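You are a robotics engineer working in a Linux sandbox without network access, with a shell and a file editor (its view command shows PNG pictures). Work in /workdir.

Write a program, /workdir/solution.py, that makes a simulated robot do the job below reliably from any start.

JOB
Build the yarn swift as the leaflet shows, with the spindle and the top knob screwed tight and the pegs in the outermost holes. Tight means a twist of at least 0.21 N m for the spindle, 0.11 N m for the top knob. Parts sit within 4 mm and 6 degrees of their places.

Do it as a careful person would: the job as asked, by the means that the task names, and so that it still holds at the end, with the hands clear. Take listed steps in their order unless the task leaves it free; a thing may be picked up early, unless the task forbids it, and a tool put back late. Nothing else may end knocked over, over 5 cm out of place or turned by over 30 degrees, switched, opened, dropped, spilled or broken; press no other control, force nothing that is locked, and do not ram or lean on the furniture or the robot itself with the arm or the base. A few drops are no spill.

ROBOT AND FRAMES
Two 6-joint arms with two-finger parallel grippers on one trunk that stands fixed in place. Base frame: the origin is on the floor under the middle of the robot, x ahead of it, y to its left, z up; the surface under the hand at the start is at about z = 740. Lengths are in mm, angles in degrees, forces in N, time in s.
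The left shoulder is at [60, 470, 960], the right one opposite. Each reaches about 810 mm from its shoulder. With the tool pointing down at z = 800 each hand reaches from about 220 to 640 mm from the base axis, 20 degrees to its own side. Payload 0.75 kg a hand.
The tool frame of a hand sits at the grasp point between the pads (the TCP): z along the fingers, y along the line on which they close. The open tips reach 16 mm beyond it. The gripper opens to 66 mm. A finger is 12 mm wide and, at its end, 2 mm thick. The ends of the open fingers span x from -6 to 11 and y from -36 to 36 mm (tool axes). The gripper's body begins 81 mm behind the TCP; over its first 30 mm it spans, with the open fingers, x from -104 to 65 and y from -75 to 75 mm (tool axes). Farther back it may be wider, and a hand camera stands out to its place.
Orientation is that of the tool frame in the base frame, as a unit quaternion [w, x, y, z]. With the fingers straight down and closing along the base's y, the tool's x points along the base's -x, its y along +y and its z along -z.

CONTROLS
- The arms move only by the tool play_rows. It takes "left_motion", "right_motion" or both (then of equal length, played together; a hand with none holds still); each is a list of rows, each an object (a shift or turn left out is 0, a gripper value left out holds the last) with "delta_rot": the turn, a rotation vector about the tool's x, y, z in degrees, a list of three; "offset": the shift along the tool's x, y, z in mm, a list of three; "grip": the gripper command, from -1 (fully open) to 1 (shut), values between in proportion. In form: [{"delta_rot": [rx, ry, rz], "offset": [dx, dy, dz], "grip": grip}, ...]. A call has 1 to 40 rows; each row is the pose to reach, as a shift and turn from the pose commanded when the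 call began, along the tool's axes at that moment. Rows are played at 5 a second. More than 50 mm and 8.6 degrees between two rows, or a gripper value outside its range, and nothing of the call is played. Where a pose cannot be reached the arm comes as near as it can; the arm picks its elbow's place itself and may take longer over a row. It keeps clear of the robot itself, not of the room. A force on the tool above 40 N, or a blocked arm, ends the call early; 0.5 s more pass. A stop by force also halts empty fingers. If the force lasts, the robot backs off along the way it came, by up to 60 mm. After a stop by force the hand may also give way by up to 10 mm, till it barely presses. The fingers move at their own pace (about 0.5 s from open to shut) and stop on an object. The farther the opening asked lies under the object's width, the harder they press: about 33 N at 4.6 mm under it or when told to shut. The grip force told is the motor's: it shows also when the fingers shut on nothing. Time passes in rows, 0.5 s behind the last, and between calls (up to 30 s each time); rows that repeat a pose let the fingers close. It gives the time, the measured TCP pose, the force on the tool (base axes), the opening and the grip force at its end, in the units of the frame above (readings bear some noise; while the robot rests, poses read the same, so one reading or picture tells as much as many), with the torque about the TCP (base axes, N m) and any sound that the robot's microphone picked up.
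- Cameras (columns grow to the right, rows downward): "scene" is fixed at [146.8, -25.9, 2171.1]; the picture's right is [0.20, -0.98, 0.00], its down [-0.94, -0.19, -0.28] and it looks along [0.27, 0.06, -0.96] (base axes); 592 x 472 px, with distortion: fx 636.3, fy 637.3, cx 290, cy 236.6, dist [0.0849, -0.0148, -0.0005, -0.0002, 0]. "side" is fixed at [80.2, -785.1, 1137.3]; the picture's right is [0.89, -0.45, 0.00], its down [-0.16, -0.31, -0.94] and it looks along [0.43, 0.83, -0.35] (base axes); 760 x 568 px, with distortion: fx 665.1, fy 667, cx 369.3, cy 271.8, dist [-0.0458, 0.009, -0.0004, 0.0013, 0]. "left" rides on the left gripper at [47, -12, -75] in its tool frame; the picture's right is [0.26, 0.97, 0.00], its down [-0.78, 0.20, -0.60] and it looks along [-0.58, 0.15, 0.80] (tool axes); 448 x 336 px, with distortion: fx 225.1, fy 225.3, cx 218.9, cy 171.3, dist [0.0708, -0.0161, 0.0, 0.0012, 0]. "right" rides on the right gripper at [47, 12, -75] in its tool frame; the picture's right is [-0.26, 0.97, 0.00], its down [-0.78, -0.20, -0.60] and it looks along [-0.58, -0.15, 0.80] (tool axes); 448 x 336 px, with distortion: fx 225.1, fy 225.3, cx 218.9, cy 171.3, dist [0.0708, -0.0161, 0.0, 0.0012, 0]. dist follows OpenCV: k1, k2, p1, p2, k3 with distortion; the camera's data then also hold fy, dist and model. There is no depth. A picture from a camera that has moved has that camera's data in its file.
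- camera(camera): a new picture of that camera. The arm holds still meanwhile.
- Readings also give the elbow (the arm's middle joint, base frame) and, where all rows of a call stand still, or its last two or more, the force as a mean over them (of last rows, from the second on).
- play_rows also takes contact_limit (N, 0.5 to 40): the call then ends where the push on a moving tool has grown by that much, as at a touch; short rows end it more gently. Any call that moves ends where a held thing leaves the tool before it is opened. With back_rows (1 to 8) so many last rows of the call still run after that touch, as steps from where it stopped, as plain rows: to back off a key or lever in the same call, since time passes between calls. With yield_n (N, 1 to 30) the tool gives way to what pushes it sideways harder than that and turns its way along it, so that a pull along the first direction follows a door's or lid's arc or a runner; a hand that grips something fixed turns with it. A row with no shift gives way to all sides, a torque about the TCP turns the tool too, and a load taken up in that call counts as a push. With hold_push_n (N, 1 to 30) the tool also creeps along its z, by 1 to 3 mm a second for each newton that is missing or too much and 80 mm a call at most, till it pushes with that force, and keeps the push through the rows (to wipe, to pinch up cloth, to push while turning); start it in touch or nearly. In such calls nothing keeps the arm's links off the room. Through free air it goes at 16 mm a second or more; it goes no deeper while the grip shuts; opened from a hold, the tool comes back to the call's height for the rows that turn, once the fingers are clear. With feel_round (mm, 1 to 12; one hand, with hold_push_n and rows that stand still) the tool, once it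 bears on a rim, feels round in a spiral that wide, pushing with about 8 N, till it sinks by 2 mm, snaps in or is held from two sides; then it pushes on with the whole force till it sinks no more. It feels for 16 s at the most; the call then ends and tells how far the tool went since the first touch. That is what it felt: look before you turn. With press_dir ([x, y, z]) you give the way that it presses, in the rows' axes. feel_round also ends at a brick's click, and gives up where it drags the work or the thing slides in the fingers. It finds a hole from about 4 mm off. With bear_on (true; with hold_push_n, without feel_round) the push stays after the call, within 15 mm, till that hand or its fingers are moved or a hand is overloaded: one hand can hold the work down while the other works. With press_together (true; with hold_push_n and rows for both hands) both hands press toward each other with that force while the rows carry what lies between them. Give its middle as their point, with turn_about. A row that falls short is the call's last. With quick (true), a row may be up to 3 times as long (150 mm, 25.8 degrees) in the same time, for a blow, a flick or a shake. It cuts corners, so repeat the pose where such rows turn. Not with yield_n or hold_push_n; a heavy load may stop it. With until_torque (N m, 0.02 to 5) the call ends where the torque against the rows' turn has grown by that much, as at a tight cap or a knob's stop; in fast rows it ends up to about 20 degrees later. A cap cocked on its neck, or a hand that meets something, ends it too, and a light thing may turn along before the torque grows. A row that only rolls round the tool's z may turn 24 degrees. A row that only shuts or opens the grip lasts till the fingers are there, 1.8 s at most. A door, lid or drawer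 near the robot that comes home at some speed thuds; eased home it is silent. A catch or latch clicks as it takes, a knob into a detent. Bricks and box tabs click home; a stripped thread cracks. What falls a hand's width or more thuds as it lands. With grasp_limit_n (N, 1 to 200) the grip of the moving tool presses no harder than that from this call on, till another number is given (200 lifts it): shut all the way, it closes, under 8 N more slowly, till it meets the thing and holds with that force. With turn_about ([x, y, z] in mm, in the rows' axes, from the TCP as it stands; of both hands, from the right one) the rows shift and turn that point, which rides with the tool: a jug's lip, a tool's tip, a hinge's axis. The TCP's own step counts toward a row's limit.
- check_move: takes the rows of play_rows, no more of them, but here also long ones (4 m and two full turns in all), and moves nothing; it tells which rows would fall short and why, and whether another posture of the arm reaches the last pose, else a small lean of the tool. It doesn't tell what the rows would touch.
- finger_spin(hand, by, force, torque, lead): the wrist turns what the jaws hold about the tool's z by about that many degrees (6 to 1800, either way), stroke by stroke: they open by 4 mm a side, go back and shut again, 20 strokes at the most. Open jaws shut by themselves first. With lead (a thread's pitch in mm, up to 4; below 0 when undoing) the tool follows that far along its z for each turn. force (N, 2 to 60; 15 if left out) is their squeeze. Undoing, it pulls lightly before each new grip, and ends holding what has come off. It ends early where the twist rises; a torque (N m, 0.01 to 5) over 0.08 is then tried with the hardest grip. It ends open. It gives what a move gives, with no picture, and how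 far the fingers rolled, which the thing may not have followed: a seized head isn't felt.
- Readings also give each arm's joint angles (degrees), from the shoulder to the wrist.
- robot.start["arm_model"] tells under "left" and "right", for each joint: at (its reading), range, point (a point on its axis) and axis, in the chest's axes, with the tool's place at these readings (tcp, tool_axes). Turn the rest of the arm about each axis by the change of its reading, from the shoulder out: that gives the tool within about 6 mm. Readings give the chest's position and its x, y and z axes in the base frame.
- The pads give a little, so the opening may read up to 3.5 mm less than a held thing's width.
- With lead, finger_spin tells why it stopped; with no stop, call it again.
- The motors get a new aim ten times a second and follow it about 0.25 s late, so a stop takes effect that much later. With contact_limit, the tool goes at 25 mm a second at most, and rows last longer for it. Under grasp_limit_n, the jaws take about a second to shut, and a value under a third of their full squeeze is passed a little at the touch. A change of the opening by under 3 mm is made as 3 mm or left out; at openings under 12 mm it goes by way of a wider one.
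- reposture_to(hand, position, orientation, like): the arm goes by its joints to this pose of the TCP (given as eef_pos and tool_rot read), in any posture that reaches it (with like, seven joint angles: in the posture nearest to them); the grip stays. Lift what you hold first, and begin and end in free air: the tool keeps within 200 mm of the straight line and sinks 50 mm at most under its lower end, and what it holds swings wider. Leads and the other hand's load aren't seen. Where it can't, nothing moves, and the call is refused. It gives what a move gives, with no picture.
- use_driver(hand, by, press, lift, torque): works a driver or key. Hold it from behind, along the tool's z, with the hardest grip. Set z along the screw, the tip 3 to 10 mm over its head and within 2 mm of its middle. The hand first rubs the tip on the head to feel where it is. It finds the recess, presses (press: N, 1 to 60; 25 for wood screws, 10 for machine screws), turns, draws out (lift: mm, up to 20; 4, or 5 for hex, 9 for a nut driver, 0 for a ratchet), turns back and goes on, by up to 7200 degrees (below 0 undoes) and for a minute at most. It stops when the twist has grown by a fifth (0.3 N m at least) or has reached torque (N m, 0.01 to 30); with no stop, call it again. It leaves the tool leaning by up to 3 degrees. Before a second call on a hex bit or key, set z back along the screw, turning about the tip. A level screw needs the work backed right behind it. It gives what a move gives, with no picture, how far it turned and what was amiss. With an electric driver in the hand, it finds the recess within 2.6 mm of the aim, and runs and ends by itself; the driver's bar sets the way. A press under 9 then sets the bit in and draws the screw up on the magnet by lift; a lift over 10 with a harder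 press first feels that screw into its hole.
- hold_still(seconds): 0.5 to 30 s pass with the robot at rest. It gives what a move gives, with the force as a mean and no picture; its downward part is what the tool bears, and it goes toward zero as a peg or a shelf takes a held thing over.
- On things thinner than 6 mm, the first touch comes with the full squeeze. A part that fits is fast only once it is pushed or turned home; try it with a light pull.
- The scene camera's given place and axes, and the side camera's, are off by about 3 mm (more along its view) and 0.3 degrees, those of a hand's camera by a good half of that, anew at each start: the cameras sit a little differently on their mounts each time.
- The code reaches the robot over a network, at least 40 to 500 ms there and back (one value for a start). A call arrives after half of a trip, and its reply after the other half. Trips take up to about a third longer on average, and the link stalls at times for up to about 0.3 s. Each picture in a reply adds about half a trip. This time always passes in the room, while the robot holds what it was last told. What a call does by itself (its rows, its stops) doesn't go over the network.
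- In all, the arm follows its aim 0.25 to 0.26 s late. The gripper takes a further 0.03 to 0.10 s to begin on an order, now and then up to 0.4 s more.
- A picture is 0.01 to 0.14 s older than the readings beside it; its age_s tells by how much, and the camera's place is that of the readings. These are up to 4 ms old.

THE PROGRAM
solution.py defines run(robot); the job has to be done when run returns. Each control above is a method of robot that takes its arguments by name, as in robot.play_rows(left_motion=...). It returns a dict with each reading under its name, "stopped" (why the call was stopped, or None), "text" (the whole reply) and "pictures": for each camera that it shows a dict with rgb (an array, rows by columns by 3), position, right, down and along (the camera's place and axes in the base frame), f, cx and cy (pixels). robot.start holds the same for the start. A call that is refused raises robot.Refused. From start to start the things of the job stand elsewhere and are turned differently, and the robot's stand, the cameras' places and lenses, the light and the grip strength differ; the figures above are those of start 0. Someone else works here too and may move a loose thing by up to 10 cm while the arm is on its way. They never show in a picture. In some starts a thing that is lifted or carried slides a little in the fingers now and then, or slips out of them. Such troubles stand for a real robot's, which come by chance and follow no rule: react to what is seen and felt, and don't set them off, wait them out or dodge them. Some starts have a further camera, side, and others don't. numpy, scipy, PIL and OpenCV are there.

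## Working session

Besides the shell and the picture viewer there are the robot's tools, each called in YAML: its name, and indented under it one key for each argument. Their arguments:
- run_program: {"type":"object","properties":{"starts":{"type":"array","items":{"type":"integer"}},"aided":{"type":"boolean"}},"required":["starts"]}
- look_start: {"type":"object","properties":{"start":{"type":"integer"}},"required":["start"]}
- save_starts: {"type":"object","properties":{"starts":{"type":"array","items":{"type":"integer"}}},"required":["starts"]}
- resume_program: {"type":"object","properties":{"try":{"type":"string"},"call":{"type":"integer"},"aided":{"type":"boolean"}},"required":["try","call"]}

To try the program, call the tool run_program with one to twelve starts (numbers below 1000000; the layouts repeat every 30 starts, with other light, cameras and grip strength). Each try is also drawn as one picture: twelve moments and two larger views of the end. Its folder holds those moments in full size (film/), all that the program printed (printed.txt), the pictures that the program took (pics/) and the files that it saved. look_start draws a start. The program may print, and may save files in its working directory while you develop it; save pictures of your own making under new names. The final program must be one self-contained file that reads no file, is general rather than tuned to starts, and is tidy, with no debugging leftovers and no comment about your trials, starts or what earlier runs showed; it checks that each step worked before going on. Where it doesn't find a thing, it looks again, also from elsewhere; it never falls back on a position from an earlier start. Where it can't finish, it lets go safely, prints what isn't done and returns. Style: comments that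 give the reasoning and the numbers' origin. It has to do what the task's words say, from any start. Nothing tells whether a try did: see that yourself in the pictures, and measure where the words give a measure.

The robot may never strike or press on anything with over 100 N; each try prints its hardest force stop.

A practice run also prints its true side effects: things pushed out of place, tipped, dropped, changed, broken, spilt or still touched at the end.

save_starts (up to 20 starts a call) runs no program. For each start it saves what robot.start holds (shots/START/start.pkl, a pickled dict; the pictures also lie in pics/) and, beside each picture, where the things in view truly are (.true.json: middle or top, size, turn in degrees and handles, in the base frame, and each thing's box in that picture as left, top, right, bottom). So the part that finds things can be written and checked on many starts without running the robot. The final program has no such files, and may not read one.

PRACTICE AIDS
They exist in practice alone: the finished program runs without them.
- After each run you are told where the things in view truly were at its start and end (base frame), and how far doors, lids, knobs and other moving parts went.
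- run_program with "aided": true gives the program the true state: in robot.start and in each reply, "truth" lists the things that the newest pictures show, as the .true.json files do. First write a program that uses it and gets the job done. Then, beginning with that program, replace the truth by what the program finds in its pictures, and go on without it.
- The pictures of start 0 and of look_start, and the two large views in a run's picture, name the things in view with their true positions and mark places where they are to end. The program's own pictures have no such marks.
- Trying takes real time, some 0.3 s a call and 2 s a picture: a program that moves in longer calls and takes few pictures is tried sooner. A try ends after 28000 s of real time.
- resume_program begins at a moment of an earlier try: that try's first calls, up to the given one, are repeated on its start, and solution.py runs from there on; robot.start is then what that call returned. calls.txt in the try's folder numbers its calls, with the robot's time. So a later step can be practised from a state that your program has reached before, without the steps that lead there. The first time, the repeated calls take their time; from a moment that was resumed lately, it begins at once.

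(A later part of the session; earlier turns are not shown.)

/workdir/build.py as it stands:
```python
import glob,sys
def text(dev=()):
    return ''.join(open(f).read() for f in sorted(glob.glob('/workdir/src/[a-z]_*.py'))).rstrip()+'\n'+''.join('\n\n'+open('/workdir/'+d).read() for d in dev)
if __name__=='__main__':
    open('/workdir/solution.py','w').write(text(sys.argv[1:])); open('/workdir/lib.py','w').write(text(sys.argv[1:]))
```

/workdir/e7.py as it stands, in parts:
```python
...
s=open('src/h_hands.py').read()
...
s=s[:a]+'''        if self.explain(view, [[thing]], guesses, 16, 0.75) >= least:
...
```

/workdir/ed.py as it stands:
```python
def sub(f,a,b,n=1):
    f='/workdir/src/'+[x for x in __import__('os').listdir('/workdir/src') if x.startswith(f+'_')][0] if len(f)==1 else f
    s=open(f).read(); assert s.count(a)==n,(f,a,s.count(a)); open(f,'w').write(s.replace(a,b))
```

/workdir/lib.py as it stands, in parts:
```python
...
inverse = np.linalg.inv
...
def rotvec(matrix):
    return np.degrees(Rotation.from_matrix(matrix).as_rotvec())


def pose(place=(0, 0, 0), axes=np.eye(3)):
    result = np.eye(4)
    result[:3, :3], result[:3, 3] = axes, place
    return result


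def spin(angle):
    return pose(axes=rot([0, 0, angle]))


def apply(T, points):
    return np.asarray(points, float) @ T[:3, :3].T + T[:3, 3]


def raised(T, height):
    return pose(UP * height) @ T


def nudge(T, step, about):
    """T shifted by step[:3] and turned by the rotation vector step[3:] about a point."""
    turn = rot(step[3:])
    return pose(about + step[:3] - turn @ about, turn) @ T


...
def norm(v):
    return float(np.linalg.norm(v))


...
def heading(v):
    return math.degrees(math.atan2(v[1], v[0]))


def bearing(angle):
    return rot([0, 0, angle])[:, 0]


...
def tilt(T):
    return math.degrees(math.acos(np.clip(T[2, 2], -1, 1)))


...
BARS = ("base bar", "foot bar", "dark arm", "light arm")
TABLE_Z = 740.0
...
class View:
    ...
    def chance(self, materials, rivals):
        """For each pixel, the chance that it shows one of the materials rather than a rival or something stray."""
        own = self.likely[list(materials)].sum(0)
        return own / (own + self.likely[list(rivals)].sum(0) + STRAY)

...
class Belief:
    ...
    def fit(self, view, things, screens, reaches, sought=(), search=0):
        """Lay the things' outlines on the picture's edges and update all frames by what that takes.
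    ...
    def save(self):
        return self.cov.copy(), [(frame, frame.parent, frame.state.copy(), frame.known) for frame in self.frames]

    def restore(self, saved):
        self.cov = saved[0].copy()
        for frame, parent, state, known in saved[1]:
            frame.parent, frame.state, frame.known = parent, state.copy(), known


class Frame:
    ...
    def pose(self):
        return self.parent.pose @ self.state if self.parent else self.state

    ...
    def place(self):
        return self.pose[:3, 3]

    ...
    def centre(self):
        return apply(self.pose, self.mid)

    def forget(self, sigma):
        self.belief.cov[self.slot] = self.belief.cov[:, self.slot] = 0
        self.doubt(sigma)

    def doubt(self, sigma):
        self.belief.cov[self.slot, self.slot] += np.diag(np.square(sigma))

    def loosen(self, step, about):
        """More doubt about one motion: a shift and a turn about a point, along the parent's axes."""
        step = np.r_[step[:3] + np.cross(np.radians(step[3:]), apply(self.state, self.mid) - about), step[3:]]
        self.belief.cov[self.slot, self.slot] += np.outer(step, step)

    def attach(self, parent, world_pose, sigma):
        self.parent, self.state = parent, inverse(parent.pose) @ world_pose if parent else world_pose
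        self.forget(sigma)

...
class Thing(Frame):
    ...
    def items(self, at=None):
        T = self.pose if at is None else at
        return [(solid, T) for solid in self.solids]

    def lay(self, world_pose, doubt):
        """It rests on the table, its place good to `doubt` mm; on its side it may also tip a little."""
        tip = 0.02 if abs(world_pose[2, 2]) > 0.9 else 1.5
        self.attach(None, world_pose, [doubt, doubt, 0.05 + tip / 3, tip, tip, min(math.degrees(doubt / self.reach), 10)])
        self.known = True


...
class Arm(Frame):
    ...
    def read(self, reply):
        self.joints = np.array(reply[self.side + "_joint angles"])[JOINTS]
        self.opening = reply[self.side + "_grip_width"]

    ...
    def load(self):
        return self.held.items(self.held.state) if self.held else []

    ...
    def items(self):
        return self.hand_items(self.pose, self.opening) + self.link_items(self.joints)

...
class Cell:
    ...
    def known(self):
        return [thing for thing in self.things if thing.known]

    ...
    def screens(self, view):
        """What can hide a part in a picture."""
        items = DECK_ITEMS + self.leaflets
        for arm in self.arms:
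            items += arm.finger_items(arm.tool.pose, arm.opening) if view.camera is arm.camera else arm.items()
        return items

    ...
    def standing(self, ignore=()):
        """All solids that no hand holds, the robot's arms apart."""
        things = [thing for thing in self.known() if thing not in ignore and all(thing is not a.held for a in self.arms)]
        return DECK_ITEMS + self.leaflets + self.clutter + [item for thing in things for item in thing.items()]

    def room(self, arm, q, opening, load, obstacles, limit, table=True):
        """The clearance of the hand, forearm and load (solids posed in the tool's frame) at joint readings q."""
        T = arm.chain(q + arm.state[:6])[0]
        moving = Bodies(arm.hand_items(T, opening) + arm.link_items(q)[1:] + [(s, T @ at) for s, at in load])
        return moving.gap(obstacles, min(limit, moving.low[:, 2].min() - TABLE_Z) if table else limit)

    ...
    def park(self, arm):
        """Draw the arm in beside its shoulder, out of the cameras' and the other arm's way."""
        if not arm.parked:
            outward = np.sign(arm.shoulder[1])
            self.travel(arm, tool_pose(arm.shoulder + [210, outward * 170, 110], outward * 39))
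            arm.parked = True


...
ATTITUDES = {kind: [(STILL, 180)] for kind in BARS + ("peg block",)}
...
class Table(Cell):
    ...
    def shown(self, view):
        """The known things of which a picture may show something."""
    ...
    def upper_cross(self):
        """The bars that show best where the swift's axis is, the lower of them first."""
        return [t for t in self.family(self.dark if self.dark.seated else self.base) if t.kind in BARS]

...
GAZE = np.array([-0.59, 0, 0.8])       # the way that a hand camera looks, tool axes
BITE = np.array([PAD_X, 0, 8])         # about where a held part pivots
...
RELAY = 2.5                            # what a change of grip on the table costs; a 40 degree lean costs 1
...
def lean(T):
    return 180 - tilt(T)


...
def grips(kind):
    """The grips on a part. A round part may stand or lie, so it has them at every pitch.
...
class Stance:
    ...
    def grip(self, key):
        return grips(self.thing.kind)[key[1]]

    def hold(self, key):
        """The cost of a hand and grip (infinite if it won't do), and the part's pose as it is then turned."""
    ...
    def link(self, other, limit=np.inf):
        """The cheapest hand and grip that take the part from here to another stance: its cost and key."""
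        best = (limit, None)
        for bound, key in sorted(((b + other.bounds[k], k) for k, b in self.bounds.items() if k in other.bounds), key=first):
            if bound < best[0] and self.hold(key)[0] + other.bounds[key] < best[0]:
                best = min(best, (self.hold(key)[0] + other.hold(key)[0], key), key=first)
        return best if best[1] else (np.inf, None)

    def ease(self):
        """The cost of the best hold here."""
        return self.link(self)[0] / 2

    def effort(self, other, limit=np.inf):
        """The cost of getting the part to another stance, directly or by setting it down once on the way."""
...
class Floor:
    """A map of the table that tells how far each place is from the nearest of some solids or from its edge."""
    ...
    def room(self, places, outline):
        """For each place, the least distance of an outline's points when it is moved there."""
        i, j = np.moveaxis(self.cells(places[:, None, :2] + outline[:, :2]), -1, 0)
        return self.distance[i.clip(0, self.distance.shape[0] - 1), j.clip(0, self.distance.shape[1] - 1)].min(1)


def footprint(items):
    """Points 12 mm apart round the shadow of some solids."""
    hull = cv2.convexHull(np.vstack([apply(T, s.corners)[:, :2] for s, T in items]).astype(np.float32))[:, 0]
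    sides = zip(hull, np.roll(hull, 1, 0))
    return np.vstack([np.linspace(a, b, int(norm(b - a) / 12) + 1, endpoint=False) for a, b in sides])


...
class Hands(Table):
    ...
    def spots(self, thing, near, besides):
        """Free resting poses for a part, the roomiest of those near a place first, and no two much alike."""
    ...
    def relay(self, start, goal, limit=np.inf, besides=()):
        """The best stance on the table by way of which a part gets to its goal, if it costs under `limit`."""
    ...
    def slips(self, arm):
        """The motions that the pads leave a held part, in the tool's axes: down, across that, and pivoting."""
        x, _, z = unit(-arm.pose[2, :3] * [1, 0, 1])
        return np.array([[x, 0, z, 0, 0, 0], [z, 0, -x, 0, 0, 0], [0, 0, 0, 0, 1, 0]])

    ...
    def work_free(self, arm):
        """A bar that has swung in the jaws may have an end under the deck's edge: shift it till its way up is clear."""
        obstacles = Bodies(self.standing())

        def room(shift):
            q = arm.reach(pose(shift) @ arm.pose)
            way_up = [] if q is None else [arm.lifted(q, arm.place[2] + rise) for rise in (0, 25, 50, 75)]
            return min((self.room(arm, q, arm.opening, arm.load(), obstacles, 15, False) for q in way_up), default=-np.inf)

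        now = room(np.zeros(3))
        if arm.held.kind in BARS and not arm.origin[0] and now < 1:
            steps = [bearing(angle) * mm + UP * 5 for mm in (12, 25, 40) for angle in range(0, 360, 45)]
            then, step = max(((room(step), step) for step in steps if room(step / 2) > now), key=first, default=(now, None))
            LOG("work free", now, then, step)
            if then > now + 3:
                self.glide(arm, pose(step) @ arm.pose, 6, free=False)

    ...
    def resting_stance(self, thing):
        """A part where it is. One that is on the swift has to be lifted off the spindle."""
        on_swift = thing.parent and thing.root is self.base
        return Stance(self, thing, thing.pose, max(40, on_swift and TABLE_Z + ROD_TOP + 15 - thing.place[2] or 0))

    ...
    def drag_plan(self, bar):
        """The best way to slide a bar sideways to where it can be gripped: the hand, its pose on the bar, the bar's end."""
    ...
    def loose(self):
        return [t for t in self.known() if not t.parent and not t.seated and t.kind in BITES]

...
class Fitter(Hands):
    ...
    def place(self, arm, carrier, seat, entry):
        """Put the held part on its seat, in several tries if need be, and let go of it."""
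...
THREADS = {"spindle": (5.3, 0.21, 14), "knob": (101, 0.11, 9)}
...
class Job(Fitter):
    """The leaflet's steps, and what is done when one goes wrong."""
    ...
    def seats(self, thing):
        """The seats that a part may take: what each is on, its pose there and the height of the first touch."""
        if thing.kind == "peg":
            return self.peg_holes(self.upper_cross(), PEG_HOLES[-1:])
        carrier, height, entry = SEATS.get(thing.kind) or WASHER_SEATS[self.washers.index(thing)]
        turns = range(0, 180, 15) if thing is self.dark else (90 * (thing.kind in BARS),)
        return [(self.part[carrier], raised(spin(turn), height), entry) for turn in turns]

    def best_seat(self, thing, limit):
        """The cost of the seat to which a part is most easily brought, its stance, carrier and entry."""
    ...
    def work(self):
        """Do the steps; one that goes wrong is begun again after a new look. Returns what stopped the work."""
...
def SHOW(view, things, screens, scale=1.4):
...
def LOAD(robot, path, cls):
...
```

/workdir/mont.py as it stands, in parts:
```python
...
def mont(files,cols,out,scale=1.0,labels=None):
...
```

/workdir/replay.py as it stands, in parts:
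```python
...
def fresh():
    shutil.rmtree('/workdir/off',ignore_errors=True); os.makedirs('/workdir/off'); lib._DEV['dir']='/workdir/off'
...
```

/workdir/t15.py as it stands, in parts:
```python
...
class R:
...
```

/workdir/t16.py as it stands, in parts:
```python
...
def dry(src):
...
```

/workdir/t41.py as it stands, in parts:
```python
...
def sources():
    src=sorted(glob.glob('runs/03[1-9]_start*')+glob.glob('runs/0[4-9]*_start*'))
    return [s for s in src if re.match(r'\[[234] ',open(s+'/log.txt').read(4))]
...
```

```bash
cd /workdir && export OMP_NUM_THREADS=1 OPENBLAS_NUM_THREADS=1 && grep -a "fetch\|shift\|drag\|site\|TROUBLE\|SAVED" runs/039_start130/log.txt | cut -c1-130 | head -34 | tail -28; ls runs/039_start130/*.pkl | tail -4; cat > t44.py <<'E'
import replay,lib,numpy as np,sys,glob
from lib import *
replay.fresh()
d='/workdir/runs/039_start130'
f=sorted(glob.glob(d+'/state_darkarm*'))[0]
job=lib.LOAD(None,f,lib.Job)
bar=job.dark
print(bar.place,heading(bar.pose[:,0]),[ (t.kind,t.centre.round()) for t in job.known() if not t.seated])
st=job.resting_stance(bar); print('ease',st.ease(),'drag',job.drag_plan(bar))
for k,b in st.bounds.items():
    c=st.hold(k)[0]
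    if c<np.inf: print(k[0].side,st.grip(k).tool[:3,3],lean(st.hold(k)[1]@st.grip(k).tool),st.grip(k)[1:],c)
for carrier,seat,entry in job.seats(bar)[::3]:
    goal=job.goal(bar,carrier.pose@seat,entry); print('goal ease',goal.ease(), st.link(goal)[0], job.relay(st,goal) is not None)
print(len(list(job.spots(bar,bar.place,()))), len(job.clutter))
E
python3 t44.py
```

```text
[81 158] fetch foot bar 1.07 ('left', 0.000317377649480477, (44, 57, 0.0, False))
[116 207] drag light arm left 12.0 -30
[123 219] dragged [24.37 -3.42 -1.23]
[126 222] SAVED spindle_126 after call 126
[126 222] fetch spindle 7.46 ('left', 40.14817932504985, (29.5, 42.5, 0.0, False))
[137 241] TROUBLE spindle a move was stopped: stopped in row 5 (left hand): the held thing left the tool; the commanded pose is no
[142 249] SAVED spindle_142 after call 142
[142 249] fetch spindle 7.93 ('left', 39.616709103717966, (29.5, 39.5, 0.8, False))
[184 328] SAVED spindle_screw_184 after call 184
[262 539] SAVED spacer_262 after call 262
[262 539] fetch spacer 0.94 ('left', 0.00031053309712092414, (26, 39, 0.0, False))
[293 587] SAVED washer_293 after call 293
[293 587] fetch washer 0.59 ('left', 11.999837285072346, (32, 45, 0.0, False))
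[318 628] SAVED darkarm_318 after call 318
[318 628] fetch dark arm inf None
[318 628] TROUBLE dark arm no hand can take the dark arm to its place 
[319 628] SAVED darkarm_319 after call 319
[319 628] fetch dark arm inf None
[319 628] TROUBLE dark arm no hand can take the dark arm to its place 
[320 628] SAVED darkarm_320 after call 320
[320 628] fetch dark arm inf None
[320 628] TROUBLE dark arm no hand can take the dark arm to its place 
[321 628] SAVED darkarm_321 after call 321
[321 628] fetch dark arm inf None
[321 628] TROUBLE dark arm no hand can take the dark arm to its place 
[322 628] SAVED darkarm_322 after call 322
[322 628] fetch dark arm inf None
[322 628] TROUBLE dark arm no hand can take the dark arm to its place 
runs/039_start130/state_spindle_126.pkl
runs/039_start130/state_spindle_142.pkl
runs/039_start130/state_spindle_screw_184.pkl
runs/039_start130/state_washer_293.pkl
[ 229.82 -164.04  740.  ] 95.79016077151738 [('peg block', array([ 344., -210.,  755.])), ('spindle block', array([421., 490., 754.])), ('light arm', array([243., 257., 749.])), ('dark arm', array([ 230., -164.,  749.])), ('washer', array([ 349., -359.,  744.])), ('knob', array([390., 376., 752.])), ('peg', array([ 327., -280.,  807.])), ('peg', array([ 338., -234.,  807.])), ('peg', array([ 350., -187.,  807.])), ('peg', array([ 361., -140.,  807.]))]
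ease 1.854069216458765 drag [<lib.Arm object at 0x7fb3c733aad0>, array([[-0. , -1. ,  0. ,  0. ],
       [-1. ,  0. ,  0. ,  3.3],
       [-0. ,  0. , -1. , 25. ],
       [ 0. ,  0. ,  0. ,  1. ]]), -20]
right [-26.7    3.75  23.09] 16.00032637841062 (34, 44, 1.2, True) 1.854069216458765
right [-38.7    3.75  23.09] 16.00032637841062 (34, 44, 1.2, True) 1.8572816525079165
goal ease 0.4620598933386528 inf True
goal ease 0.6598086042868675 inf True
goal ease 0.5231505366497191 inf True
goal ease 0.41233028085894036 inf False
98 31
```

```bash
cd /workdir && cat t16.py | head -70
```

```text
"""Offline: play the plan with parts that teleport."""
from t15 import *
import sys,time
class Dry(Job):
    def pick(s,stance,key):
        a=key[0]; t=stance.thing; s.log.append('%s:%s%d'%(t.kind,a.side[0],lean(stance.hold(key)[1]@stance.grip(key).tool))+"*"*bool(stance.grip(key).cost>0)+"!"*bool(stance.hold(key)[0]>2.5))
        a.held=t; t.seated=False
    def set_down(s,arm,goal,look=True):
        t=arm.held; t.attach(None,goal,np.zeros(6)); arm.held=None; s.log[-1]+='>(%d,%d)'%tuple(goal[:2,3])
    def put_in(s,goal,parent,entry):
        arm,T=s.fetch(goal); t=arm.held; arm.held=None; t.attach(parent,raised(T,-LAST_DROP.get(t.kind,0)),np.zeros(6)); t.seat=t.state
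        if parent.root is not s.base: s.log[-1]+='>'+parent.kind
        return arm
    def sits(s,arm,t): t.seated=True; return True
    def sight(s,*a): pass
    def hole_shows(s,*a): return False
    def screw(s,t,seat,*a):
        t.state[2,3]=seat; t.tight=True
        arm=min(s.arms,key=lambda a:norm((t.place-a.shoulder)[:2]))
        for h in (0,100 if t.kind=='spindle' else 45): s.over_axis(arm,t,h,0)
    def reach_for(s,*a): raise StopIteration
    def swing(s,angle):
        try: Job.swing(s,angle)
        except StopIteration: pass
        s.dark.state=s.dark.state@spin(angle); s.log.append('swing%d'%angle)
    def review(s): pass
    def free_bar(s,bar):
        plan=bar.kind in BARS and not bar.parent and s.resting_stance(bar).ease()==np.inf and s.drag_plan(bar)
        if plan:
            bar.lay(bar.pose@pose([0,plan[2],0]),0); s.log.append('DRAG %s %s%d %d'%(bar.kind,plan[0].side[0],lean(plan[1]),plan[2]))
def dry(src):
    import t41
    t41.Job=Dry; c,view=t41.job(src); c.measure_table(view); i=int(src.split('start')[-1])%30
    for p in c.pegs: p.parent=c.part['peg block']
    for k,T in truth(i):
        t=next((t for t in c.things if t.kind==k and not t.known),None)
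        if t and k!='peg': c.suppose(t,T)
    if not c.part['peg block'].known: c.find(view,c.part['peg block'],ATTITUDES['peg block'])
    if not c.part['spindle block'].known: c.suppose(c.part['spindle block'],pose([468,490,740]))
    c.find_leaflets(view); c.find_clutter(view)
    for a in c.arms:
        o=np.sign(a.shoulder[1]); a.joints=a.solve(tool_pose(a.shoulder+[210,o*170,110],o*39))
    c.surveyed=c.sorted_out=True; c.log=[]; lib.SAVE=lambda *a:None
    return c
if __name__=='__main__':
    ims=[]
    for i in sys.argv[2:]:
        c=dry(i); t=time.time(); err=''
        try:
            while c.to_do(): c.advance()
        except Trouble as e: err='FAIL '+str(e)
        print(i,'%.0fs'%(time.time()-t),' '.join(c.log).replace(' bar','').replace(' arm',''),err,flush=True)
        ims.append(draw(c,c.reserved,str(i)+' '+err))
    sheet(ims,sys.argv[1])
```

```bash
cd /workdir && ls runs/038_start125/pics | grep png | wc -l; cat runs/038_start125/pics/879_scene.json | cut -c1-400; ls runs/038_start125/pics | grep png | sed 's/.png//; s/_scene/S/; s/_left/l/; s/_right/r/; s/_side/D/' | awk '{n=$0+0; if (n>640) printf "%s ", $0}' | cut -c1-1500; cat mont.py
```

```text
215
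{"position": [392.8, 364.7, 1865.1], "right": [-0.9954, -0.096, 0.0], "down": [-0.0947, 0.9819, -0.164], "along": [0.0157, -0.1633, -0.9865], "f": 440.0, "cx": 290.0, "cy": 236.6, "fy": 440.7, "dist": [0.0849, -0.0148, -0.0005, -0.0002, 0], "model": "radial", "age_s": 0.094}
644r 648r 651S 653l 655l 662l 665r 667r 673r 675r 677r 679r 685r 690r 692S 694l 696l 703l 706r 708r 713r 715r 717r 719r 725r 729r 732S 735l 737l 743l 745l 748l 750l 768l 772l 777S 779l 781l 783l 787S 789l 791l 797l 799l 801l 805l 807l 809l 816l 818l 820l 826l 828l 832l 834l 856l 860l 864S 866l 868l 870l 874S 875S 876S 877S 878S 879S 
import sys,cv2,numpy as np
def mont(files,cols,out,scale=1.0,labels=None):
    ims=[]
    for i,f in enumerate(files):
        im=cv2.imread(f) if isinstance(f,str) else f
        if im is None: im=np.zeros((100,100,3),np.uint8)
        if scale!=1: im=cv2.resize(im,None,fx=scale,fy=scale,interpolation=cv2.INTER_CUBIC if scale>1 else cv2.INTER_AREA)
        im=im.copy()
        l=labels[i] if labels else (f[-28:] if isinstance(f,str) else '')
        cv2.putText(im,str(l),(3,14),0,0.45,(0,255,255),1)
        ims.append(im)
    h=max(i.shape[0] for i in ims);w=max(i.shape[1] for i in ims)
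    rows=(len(ims)+cols-1)//cols
    M=np.zeros((rows*h,cols*w,3),np.uint8)
    for k,im in enumerate(ims):
        M[k//cols*h:k//cols*h+im.shape[0],k%cols*w:k%cols*w+im.shape[1]]=im
    cv2.imwrite(out,M)
if __name__=='__main__':
    mont(sys.argv[4:],int(sys.argv[2]),sys.argv[1],float(sys.argv[3]))
```

```bash
cd /workdir/runs/038_start125/pics && python3 /workdir/mont.py /workdir/v/a.png 4 0.7 717_right.png 719_right.png 725_right.png 729_right.png 735_left.png 737_left.png 743_left.png 745_left.png 748_left.png 750_left.png 768_left.png 772_left.png && python3 /workdir/mont.py /workdir/v/b.png 4 0.7 799_left.png 801_left.png 805_left.png 809_left.png 816_left.png 820_left.png 826_left.png 828_left.png 832_left.png 834_left.png 856_left.png 860_left.png
```

```text
(no output)
```

View /workdir/v/a.png

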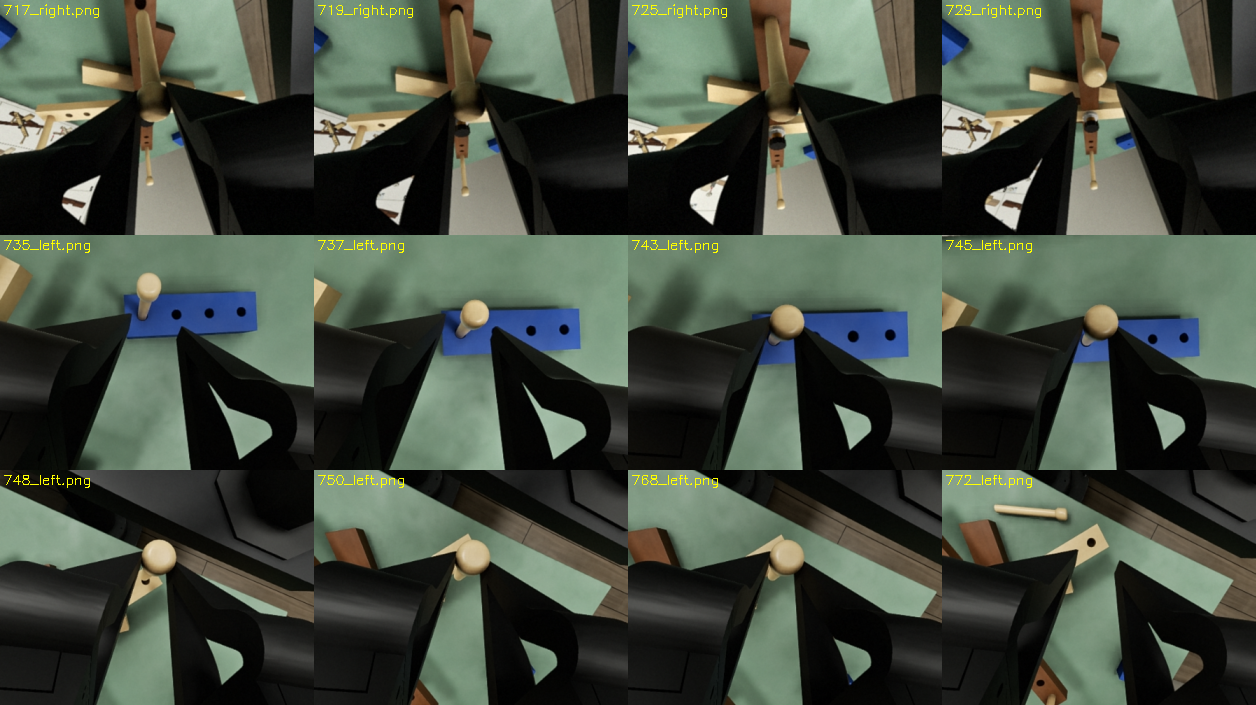

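View /workdir/v/b.png

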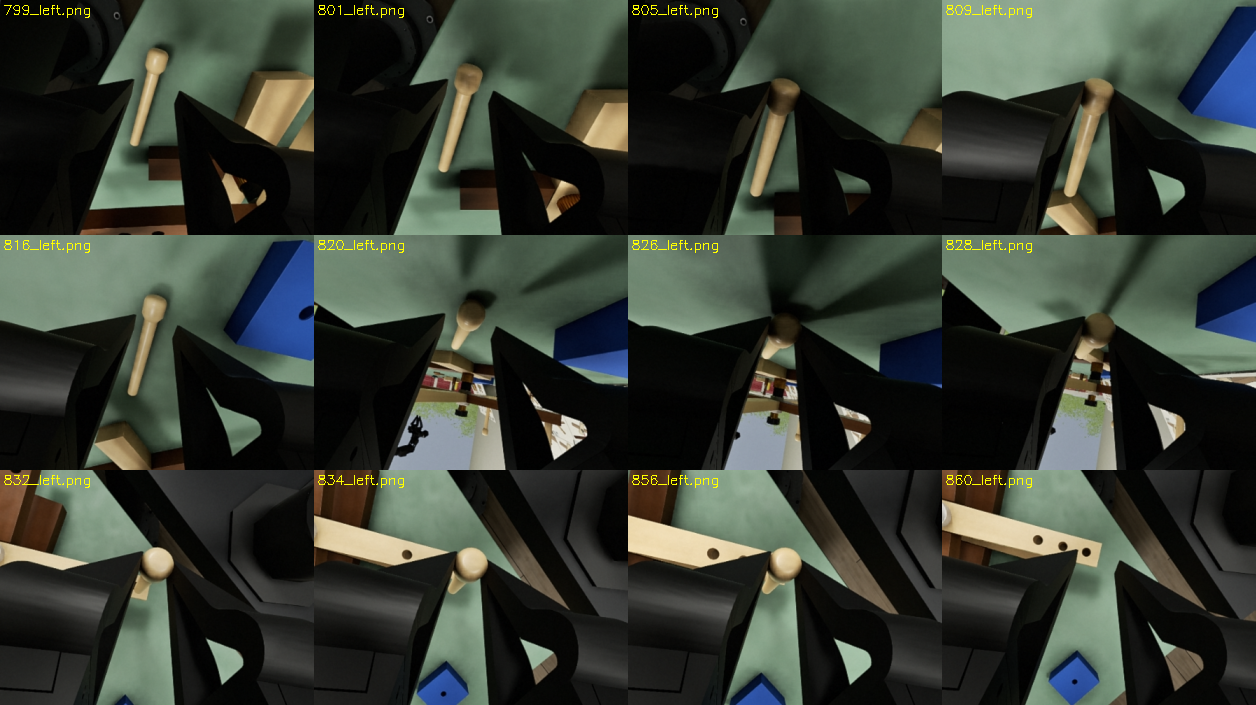

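```bash
cd /workdir && cat > t45.py <<'E'
"""Peg insertions in the logged runs: hand, lean, cost, retries, depths seen."""
import glob,re,collections
rows=collections.defaultdict(list)
for d in sorted(glob.glob('runs/03[3-9]_start*')+glob.glob('runs/0[4-9]*_start*')):
    try: L=open(d+'/log.txt',errors='ignore').read()
    except FileNotFoundError: continue
    for seg in re.split(r'(?=\] fetch peg )',L)[1:]:
        m=re.match(r"\] fetch peg (\S+) \('(\w+)', (\S+), \(19, \d+, (\S+),",seg)
        if not m: continue
        seg=seg.split('SAVED')[0]
        rows[round(float(m[3])/5)*5,m[4]].append((d[5:].replace('_start',':'),m[2][0],float(m[1]),seg.count('RETRY'),seg.count('TROUBLE'),seg.count('] lower ')))
for k in sorted(rows):
    v=rows[k]; print(k,len(v),'retries',sum(x[3] for x in v),'first-try',sum(x[3]==0 for x in v),'troubles',[x[0] for x in v if x[4]], v if k[0]>21 else '')
E
python3 t45.py; grep -a "present peg\|fetch peg" runs/039_start125/log.txt | cut -c1-120
```

```text
(0, '0.0') 47 retries 3 first-try 44 troubles ['034:77'] 
(10, '0.0') 29 retries 4 first-try 25 troubles [] 
(20, '0.0') 23 retries 15 first-try 20 troubles ['034:77', '039:125'] 
(25, '1.0') 5 retries 6 first-try 3 troubles [] [('034:68', 'l', 3.15, 0, 0, 22), ('034:87', 'r', 2.58, 0, 0, 6), ('034:87', 'r', 2.57, 5, 0, 80), ('036:110', 'l', 2.75, 1, 0, 6), ('039:125', 'r', 3.03, 0, 0, 6)]
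(40, '0.0') 2 retries 3 first-try 1 troubles [] [('036:110', 'r', 4.5, 3, 0, 35), ('036:110', 'l', 4.44, 0, 0, 6)]
[488 942] present peg (np.float64(2.1955656331120315), -45) 4.45
[498 959] fetch peg 1.04 ('right', 18.993076439490267, (19, 32, 0.0, False))
[531 1010] present peg (np.float64(2.3080189824521726), -90) 8.47
[544 1031] fetch peg 1.05 ('right', 18.921877185848643, (19, 32, 0.0, False))
[583 1102] present peg (np.float64(2.3812066317222795), -90) 5.11
[596 1124] fetch peg 1.07 ('right', 18.770182967474142, (19, 32, 0.0, False))
[634 1179] present peg (np.float64(4.269657723224318), -75) 4.39
[647 1199] fetch peg 3.03 ('right', 23.814281772105403, (19, 32, 1.0, False))
```

```bash
cd /workdir && cat > t46.py <<'E'
"""Changes of a held peg in the jaws."""
import glob,re,numpy as np
for d in sorted(glob.glob('runs/03[3-9]_start*')+glob.glob('runs/0[4-9]*_start*')):
    try: L=open(d+'/log.txt',errors='ignore').read()
    except FileNotFoundError: continue
    for seg in re.split(r'(?=\] fetch peg )',L)[1:]:
        m=re.match(r"\] fetch peg (\S+) \('(\w+)', (\S+), \(19, \d+, (\S+),",seg)
        if not m: continue
        seg=seg.split('SAVED')[0]; out=[]
        for c,k,a,b in re.findall(r'\[(\d+) \d+\] (in hand|clasp) \[(.*?)\] \[(.*?)\]',seg):
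            a,b=np.array(a.split(),float),np.array(b.split(),float); out.append((c,b[1],np.linalg.norm(a)))
        if max([abs(x[1]) for x in out]+[0])>2 or float(m[3])>30 or 'TROUBLE' in seg: print(d[5:],m[2],m[3][:4],'R%d'%seg.count('RETRY'),' '.join('%s:%.1f'%x[:2] for x in out))
E
python3 t46.py; grep -a "TROUBLE\|RETRY" runs/039_start125/log.txt | cut -c1-150; python3 - <<'E'
import cv2,numpy as np,mont
P='/workdir/runs/038_start125/pics/'
ims=[cv2.imread(P+'%d_left.png'%n)[70:220,150:300] for n in (745,748,750,768,828,832,834,856)]
mont.mont(ims,4,'/workdir/v/a.png',2.0,[745,748,750,768,828,832,834,856])
E
```

```text
034_start77 left 19.0 R11 602:-0.1 604:-0.3 606:-0.1 608:-0.0 670:4.8 672:0.6
034_start77 right 0.00 R0 
036_start110 right 38.0 R3 576:-0.1 578:0.2 581:-0.0 583:0.0 593:0.1 595:0.0 606:-0.1 608:0.0 623:0.0 625:0.0
036_start110 left 38.0 R0 659:-0.0 661:0.1 663:0.1 665:0.0
039_start125 right 18.9 R0 555:0.0 557:-0.8 559:0.2 561:-0.2
[575 1080] TROUBLE peg the peg is not seen on the swift 
```

View /workdir/v/a.png

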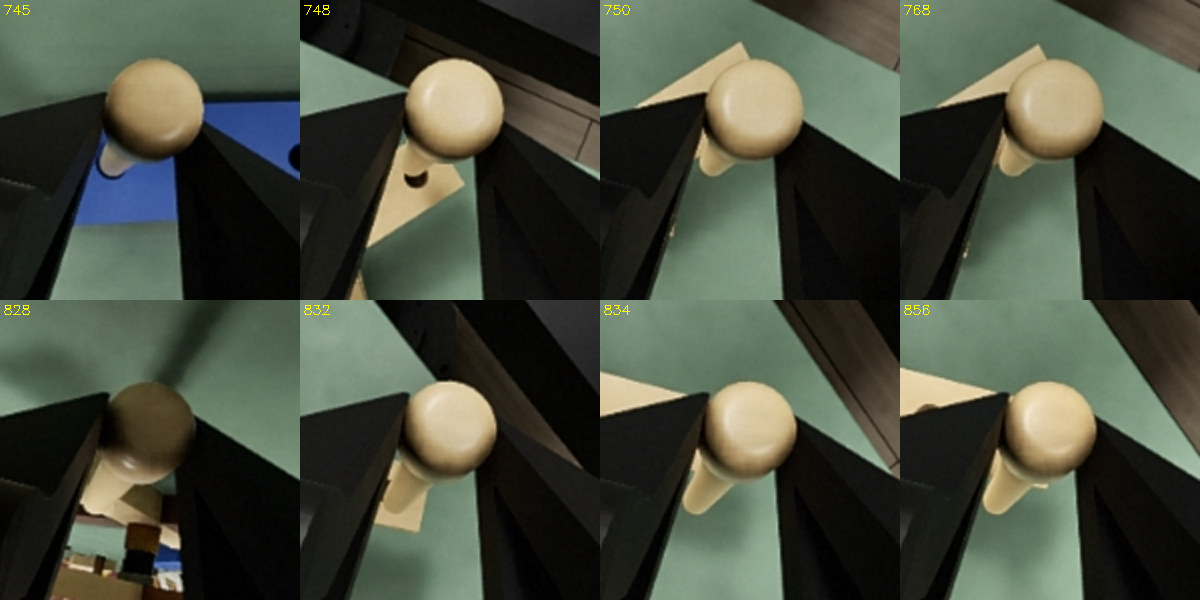

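```bash
cd /workdir && export OMP_NUM_THREADS=1 OPENBLAS_NUM_THREADS=1 && cat > t47.py <<'E'
"""Rebuild the belief for a picture of the unlogged try, and list how the guesses fare."""
import replay,lib,numpy as np,sys,glob,json,cv2,pickle
from lib import *
replay.fresh()
def build(n,turn,pitch):
    job=lib.LOAD(None,'/workdir/runs/039_start125/state_peg_634.pkl',lib.Job)
    def pic(n):
        p=json.load(open('/workdir/runs/038_start125/pics/%d_left.json'%n)); p['rgb']=cv2.imread('/workdir/runs/038_start125/pics/%d_left.png'%n)[...,::-1].copy(); return p
    arm=job.left; job.call=lambda c,**k:{'pictures':{'left':pic(n)}}
    job.base.state=pose([417,224,740])@spin(35); 
    view=job.view('left'); arm.opening=17.8
    peg=[p for p in job.pegs if not p.seated][0]
    g=[g for g in grips('peg') if abs(lean(g.tool)-abs(pitch))<.5 and g.opening==32 and (inverse(g.tool)[0,2]>0)==(pitch<0)][0]
    peg.attach(arm.tool,arm.pose@inverse(g.tool),[.5,.5,.5,1,.5,1]); arm.held=peg; arm.grip=g
    for p in job.pegs:
        if p is not peg: p.known=False
    tip=peg.place; a=heading(tip-job.base.place)
    job.dark.state=raised(spin(a-35-90),74)
    print('tip',tip,tilt(peg.pose),norm((tip-job.base.place)[:2]))
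    job.base.doubt([3,3,0,0,0,2]); job.dark.doubt([0,0,0,0,0,3]); peg.loosen(2*job.slips(arm)[2],BITE)
    return job,arm,peg,view
for n,pitch in ((748,-38),(832,-45),(832,-38)):
    job,arm,peg,view=build(n,0,pitch); cross=job.upper_cross(); sc=job.screens(view)
    job.belief.fit(view,job.shown(view)+[peg],sc,(14,10,7,5,3,3),cross,16); SHOW(view,job.shown(view)+[peg],sc)
    peg.forget([.3,.3,.3,.3,.5,.3]); saved=job.belief.save(); s0=peg.state
    for a in (0,7,-7,14,-14,22,-22):
        peg.state=nudge(peg.state,a*job.slips(arm)[2],BITE); things=list(dict.fromkeys(job.shown(view)+cross+[peg]))
        job.belief.fit(view,things,sc,(7,5,3,3),cross,0)
        print(n,a,'peg %.0f/%.0f cross %.0f/%.0f'%(peg.seen,peg.expected,sum(t.seen for t in cross),sum(t.expected for t in cross)),'ev %.1f'%(sum(t.seen-.3*t.expected for t in cross+[peg])-5*bool(a)),rotvec(peg.state[:3,:3]@s0[:3,:3].T)[1].round(1))
        job.belief.restore(saved)
E
python3 t47.py; python3 mont.py v/a.png 3 0.65 off/fit*.jpg
```

```text
tip [276.92 325.69 856.74] 2.4287735381136484 173.09484336781117
748 0 peg 0/16 cross 18/18 ev 8.1 -0.0
748 7 peg 0/15 cross 21/22 ev 4.8 7.0
748 -7 peg 0/14 cross 16/16 ev 1.7 -7.0
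748 14 peg 0/15 cross 21/22 ev 4.8 14.0
748 -14 peg 3/23 cross 8/8 ev -3.3 -14.0
748 22 peg 2/19 cross 20/20 ev 4.4 22.0
748 -22 peg 3/33 cross 4/4 ev -9.2 -22.0
tip [311.31 376.15 861.52] 2.0578633914001796 185.2555497275901
832 0 peg 6/17 cross 57/88 ev 31.4 -0.0
832 7 peg 13/17 cross 57/96 ev 31.2 6.9
832 -7 peg 5/21 cross 52/82 ev 21.0 -7.0
832 14 peg 16/16 cross 58/97 ev 35.3 13.7
832 -14 peg 3/31 cross 52/82 ev 17.0 -14.0
832 22 peg 14/18 cross 59/98 ev 33.7 21.5
832 -22 peg 11/41 cross 51/79 ev 21.3 -22.5
tip [301.06 367.86 862.09] 5.582908935807208 184.7614970182779
832 0 peg 15/22 cross 75/81 ev 59.1 -0.0
832 7 peg 18/19 cross 77/84 ev 58.8 6.8
832 -7 peg 11/23 cross 75/76 ev 51.0 -7.0
832 14 peg 18/20 cross 78/85 ev 58.5 13.6
832 -14 peg 8/32 cross 69/71 ev 41.7 -14.0
832 22 peg 10/25 cross 78/85 ev 49.4 21.4
832 -22 peg 4/41 cross 66/68 ev 32.2 -22.0
```

View /workdir/v/a.png

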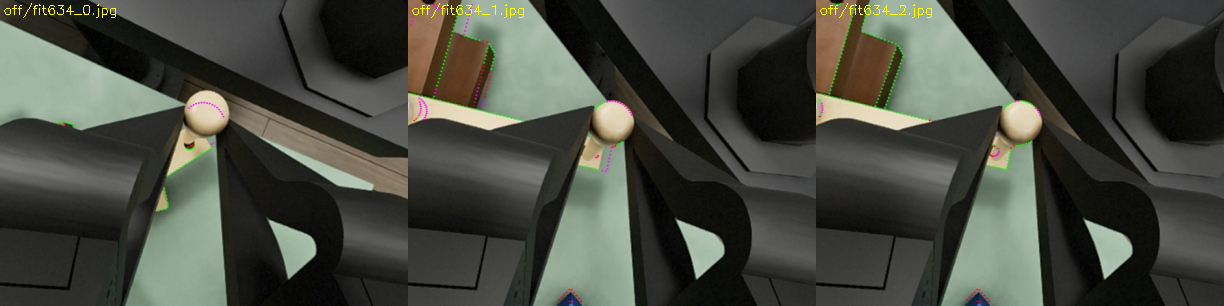

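```bash
cd /workdir && export OMP_NUM_THREADS=1 OPENBLAS_NUM_THREADS=1 && python3 - <<'E'
from ed import sub
sub('h', '''        slides = [5 * down, 10 * down, -5 * down] + [angle * pivot for angle in (7, -7, 14, -14, 22, -22)]
''', '''        # Seen nearly end on, a peg looks much the same however it is pivoted, and a guess would win by chance.
        end_on = thing.kind == "peg" and abs(thing.state[:3, 2] @ GAZE) > 0.92
        slides = [5 * down, 10 * down, -5 * down] + [angle * pivot for angle in (7, -7, 14, -14, 22, -22) if not end_on]
''')
sub('j', '''    def best_seat(self, thing, limit):
        """The cost of the seat to which a part is most easily brought, its stance, carrier and entry."""
        start, best = self.resting_stance(thing), (limit, None, None, None)
''', '''    def best_seat(self, thing, limit, proven=False):
        """The cost of the seat to which a part is most easily brought, its stance, carrier and entry.

        A change of grip is taken to be possible, unless it is to be `proven` that the table has a spot for it.
        """
        start, best = self.resting_stance(thing), (limit, None, None, None)
''')
sub('j', '''            best = min(best, (price + start.effort(goal, best[0] - price), goal, carrier, entry), key=first)
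''', '''            price += start.effort(goal, best[0] - price)
            if proven and price < best[0] and not start.link(goal)[1] and not self.relay(start, goal):
                price += 10 * RELAY            # other parts would have to make room first
            best = min(best, (price, goal, carrier, entry), key=first)
''')
sub('j', '''self.best_seat(thing, np.inf)
''', '''self.best_seat(thing, np.inf, True)
''')
E
python3 build.py dev_log.py; cat > mc.py <<'E'
"""Offline Monte Carlo of the whole motion plan with a perfect robot. usage: mc.py first last [drop]"""
import sys,time,pickle,glob,os,traceback
import t16,lib
from lib import *
from multiprocessing import Pool
lib.SHOW=lambda *a:None
class Sim(Job):
    def follow(s,arm,path,grip=None,free=True,**k):
        arm.joints=np.array(path[-1],float); s.rows+=len(path)
        if grip is not None: arm.opening=(1-grip)*33
        arm.tool.attach(arm,arm.pose,np.zeros(6)); return {'stopped':None}
    def press(s,arm,f): pass
    def set_jaws(s,arm,o): arm.opening=o if o else (arm.grip.width-1 if arm.grip else 0)
    def view(s,n): return None
    def explain(s,*a,**k): return 1
    def hole_shows(s,*a): return False
    def stroke(s,arm,push):
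        for k,(z,_,_) in THREADS.items():
            if s.part[k].seated: s.part[k].state[2,3]=z
        return True
    def tighten(s,*a): return True
    def clasp(s,arm,t,g):
        Job.clasp(s,arm,t,g); s.log.append('%s:%s%d'%(t.kind,arm.side[0],lean(arm.pose))+'*'*bool(g.cost))
        if g.rough: t.state=nudge(t.state,np.r_[0,0,0,arm.pose[2,:3]*s.rng.normal()*1.5],BITE)
    def pick(s,stance,key):
        old=s.check_load; t=stance.thing
        def check(arm):
            if t.kind in BARS and abs(inverse(t.state)[0,3])>25 and s.rng.random()<.3:
                a=s.rng.uniform(0,8); opts=[nudge(t.state,np.r_[0,0,0,0,k*a,0],BITE) for k in (1,-1)]
                t.state=min(opts,key=lambda T:apply(arm.pose@T,t.mid)[2])
        s.check_load=check
        try: Job.pick(s,stance,key)
        finally: del s.check_load
    def set_down(s,arm,goal,look=True):
        t=arm.held; Job.set_down(s,arm,goal,look); t.state=pose(np.r_[s.rng.normal(size=2)*1.5,0])@t.state; s.log.append('>(%d,%d)'%tuple(goal[:2,3]))
    def swing(s,a): Job.swing(s,a); s.log.append('swing%d'%a)
    def free_spot(s,t,place,far,rest):
        fl=Floor(s,[i for i in s.standing([t]) if apply(i[1],i[0].corners)[:,2].min()<TABLE_Z+45])
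        for _ in range(200):
            T=pose(np.r_[place[:2]+bearing(s.rng.uniform(0,360))[:2]*s.rng.uniform(20,far),TABLE_Z])@rest()
            if fl.room(T[None,:3,3]*0,footprint(t.items(T)))[0]>(3 if far>100 else 15): return T
    def review(s):
        for a in s.arms: s.park(a)
        s.n+=1
        if s.n==s.when and s.loose():
            t=s.loose()[s.rng.integers(len(s.loose()))]; R=t.pose.copy(); R[:3,3]=[0,0,t.place[2]-TABLE_Z]
            T=s.free_spot(t,t.place,100,lambda:spin(s.rng.normal()*10)@R)
            if T is not None: t.lay(T,1); s.log.append('MOVED %s(%d,%d)'%(t.kind,*T[:2,3]))
        if s.drop and s.part['knob'].tight and sum(p.seated for p in s.pegs)==s.drop-1:
            s.drop=0; t=[p for p in s.pegs if not p.seated][0]; a=min(s.arms,key=lambda a:norm((t.place-a.shoulder)[:2]))
            hole=s.base.place+181*bearing(heading(a.shoulder-s.base.place)+s.rng.normal()*30)
            T=s.free_spot(t,hole,110,lambda:spin(s.rng.uniform(0,360))@ATTITUDES['peg'][0][0])
            if T is not None: t.lay(T,1); s.log.append('DROPPED(%d,%d)'%tuple(t.centre[:2]))
SRC=[d for d in sorted(glob.glob('runs/03[1-9]_start*')+glob.glob('runs/0[4-9]*_start*')) if os.path.exists(d+'/log.txt') and open(d+'/log.txt').read(2) in ('[2','[3','[4') and open(d+'/log.txt').read(3)[2]==' ']
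BY={}
for d in SRC: BY.setdefault(int(d.split('start')[1])%30,[]).append(d)
def make(seed,drop=False):
    rng=np.random.default_rng(seed); opts=BY.get(seed%30,[str(seed%30)]); src=opts[rng.integers(len(opts))]
    t16.Dry=Sim; c=t16.dry(src); c.rng,c.rows,c.n=rng,0,0
    c.when=rng.integers(1,10) if rng.random()<.5 else 0; c.drop=rng.integers(1,5)*drop
    for a in c.arms: a.state=rng.normal(size=len(a.ERRORS))*a.ERRORS; a.parked=True; a.pressing=lambda q,f:q; a.opening=66
    for t in c.known():
        if not t.parent: t.state=nudge(t.state,np.r_[rng.normal(size=2)*2,0,0,0,rng.normal()*.5],t.centre)
    lib.LOG=lambda *a: c.log.append('['+' '.join(map(str,a[1:]))+']') if a[0] in('TROUBLE','RECOVER') else c.log.append(a[0].upper()) if a[0] in ('drag','work free') else None
    return c,src
def one(seed):
    t=time.time()
    try: c,src=make(seed,'drop' in sys.argv); r=c.work()
    except Exception: return '%d CRASH %s'%(seed,traceback.format_exc()[-500:])
    log=[k for k,_ in itertools.groupby(c.log)]
    return '%d %s %s %.0fs %d %s'%(seed,'FAIL' if r else 'trouble' if any(x[0]=='[' for x in log) else 'ok',src[-9:],time.time()-t,c.rows,' '.join(log).replace(' bar','').replace(' arm',''))
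if __name__=='__main__':
    seeds=range(int(sys.argv[1]),int(sys.argv[2])) if ',' not in sys.argv[1] else [int(x) for x in sys.argv[1].split(',') if x]
    with Pool(2) as p:
        for r in p.imap_unordered(one,seeds): print(r,flush=True)
E
time python3 mc.py 10 14 | cut -c1-500
```

```text
10 ok _start130 21s 2139 knob:l0 >(390,375) base:l12 >(415,110) washer:l0 >(300,195) foot:l12 DRAG spindle:l37 spacer:l0 washer:l11 dark:r15* >(390,-75) dark:l24 swing-30 light:l0 MOVED knob(360,344) washer:r0 >(285,-30) washer:l0 knob:l0 peg:r12 swing105 peg:r0 swing90 peg:r0
11 ok 3_start41 22s 2174 base:l19* >(475,75) foot:l0 spindle:l11 >(595,222) spindle:l45 spacer:r12 >(355,-70) spacer:l11 washer:r34 dark:r34 MOVED light(272,177) light:l12 washer:l11 swing-45 knob:l0 peg:r0 swing-60 peg:r0 swing-90 peg:r0 swing-90 peg:r0
12 ok 12 15s 1730 base:l11 >(410,20) foot:l0 spindle:l52 spacer:l11 washer:l23 dark:r11 light:l0 MOVED washer(588,-260) washer:r12 swing15 knob:l11 >(555,210) knob:l0 peg:r0 swing-75 peg:r0 swing-90 peg:r0
13 ok 3_start43 21s 2172 base:l12 >(450,80) foot:l0 spindle:l43* spacer:l0 washer:r12 >(345,-70) washer:l12 dark:l34* >(525,305) dark:l0 light:l0 washer:r0 >(270,35) washer:l0 knob:l24 >(540,260) knob:l0 peg:r0 swing-45 peg:r0 swing-90 peg:r0 swing-90 peg:r0
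real	0m43.318s
user	1m18.476s
sys	0m0.168s
```

```bash
cd /workdir && export OMP_NUM_THREADS=1 OPENBLAS_NUM_THREADS=1 && mkdir -p mc && python3 mc.py 30 240 > mc/a.txt 2>&1; python3 mc.py 300 360 drop > mc/b.txt 2>&1; awk '{print $2}' mc/a.txt | sort | uniq -c; awk '{print $2}' mc/b.txt | sort | uniq -c
```

```text
Still running in the background as job /tmp/bash_jobs.1000/97bc15178efc (pid 12700).
```

```bash
cd /workdir; cat /tmp/bash_jobs.1000/97bc15178efc/rc 2>/dev/null; for f in mc/a.txt mc/b.txt; do awk '{print $2}' $f | sort | uniq -c; done; grep -v "^[0-9]* ok" mc/a.txt | cut -c1-420 | head -20
```

```text
     28 
     12 "/workdir/lib.py",
      4 'NoneType'
      4 =
      4 CRASH
     15 FAIL
    170 ok
      4 self.shown(view),
     21 trouble
     14 
      6 "/workdir/lib.py",
      2 'NoneType'
      2 =
      2 CRASH
      7 FAIL
     22 ok
      2 self.shown(view),
      5 trouble
45 trouble 4_start75 37s 3033 spindle:l0 >(645,271) knob:l33 [base no clear way for the left hand ] >(548,5) knob:l33 [base no clear way for the left hand ] >(549,4) knob:l37 >(345,425) base:r28* WORK FREE [base a pose is out of the right hand's reach ] >(630,-250) base:r37* [base a line leaves the right hand's reach ] >(630,-249) base:r28* [base a pose is out of the right hand's reach ] >(631,-250) base:r37* >(480,1
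50 FAIL _start110 13s 514 washer:l0 >(305,170) base:l24 >(490,215) foot:l0 spindle:l37 [spacer no hand can take the spacer to its place ]
52 FAIL _start112 21s 449 peg:r12 washer:r24 >(475,-65) peg:r12 base:l19* >(525,140) foot:l0 [spindle no hand can take the spindle to its place ]
55 FAIL _start115 44s 1945 spacer:l0 >(560,280) base:l0 >(430,125) foot:l0 spindle:l44 spacer:l12 washer:l12 dark:r15* >(410,-50) dark:l24 swing-30 light:l15* >(245,190) light:l0 swing-90 [washer no hand can take the washer to its place ] swing-90 [washer no hand can take the washer to its place ] swing-90 [washer no hand can take the washer to its place ] swing-90 [washer no hand can take the washer to its place ] s
58 CRASH lib.py", line 2484, in work
    self.advance()
    ~~~~~~~~~~~~^^
  File "/workdir/lib.py", line 2429, in advance
    self.seek(thing)
    ~~~~~~~~~^^^^^^^
  File "/workdir/lib.py", line 1355, in seek
    self.belief.fit(view, self.shown(view), self.screens(view), (7, 5, 3, 3))
                          ~~~~~~~~~~^^^^^^
  File "/workdir/lib.py", line 1172, in shown
    camera = inverse(view.camera.pose)
                     ^^^^^^^^^^^
AttributeError: 'NoneType' object has no attribute 'camera'

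59 trouble _start119 27s 2494 washer:l11 >(320,40) base:l19* >(435,130) spacer:l0 >(575,325) foot:l0 spindle:l38 spacer:l11 washer:l0 dark:r0 >(320,-140) dark:l23 swing-30 light:l0 swing30 washer:r11 >(275,70) washer:l0 swing-15 [knob no hand can take the knob to its place ] swing15 knob:r23 >(260,-50) knob:l0 peg:r0 swing-75 peg:r0 swing-90 peg:r0 swing-90 peg:r0
61 trouble 4_start61 22s 2202 spacer:l0 >(500,190) base:r19* >(440,60) foot:l12 spindle:l23* >(511,325) spindle:l52 spacer:l11 washer:l11 MOVED knob(626,69) dark:r23 light:l0 washer:r24 swing-30 [knob no hand can take the knob to its place ] swing-45 knob:l33 >(455,265) knob:l0 peg:r0 swing45 peg:r0 swing90 peg:r0 swing90 peg:r0
```

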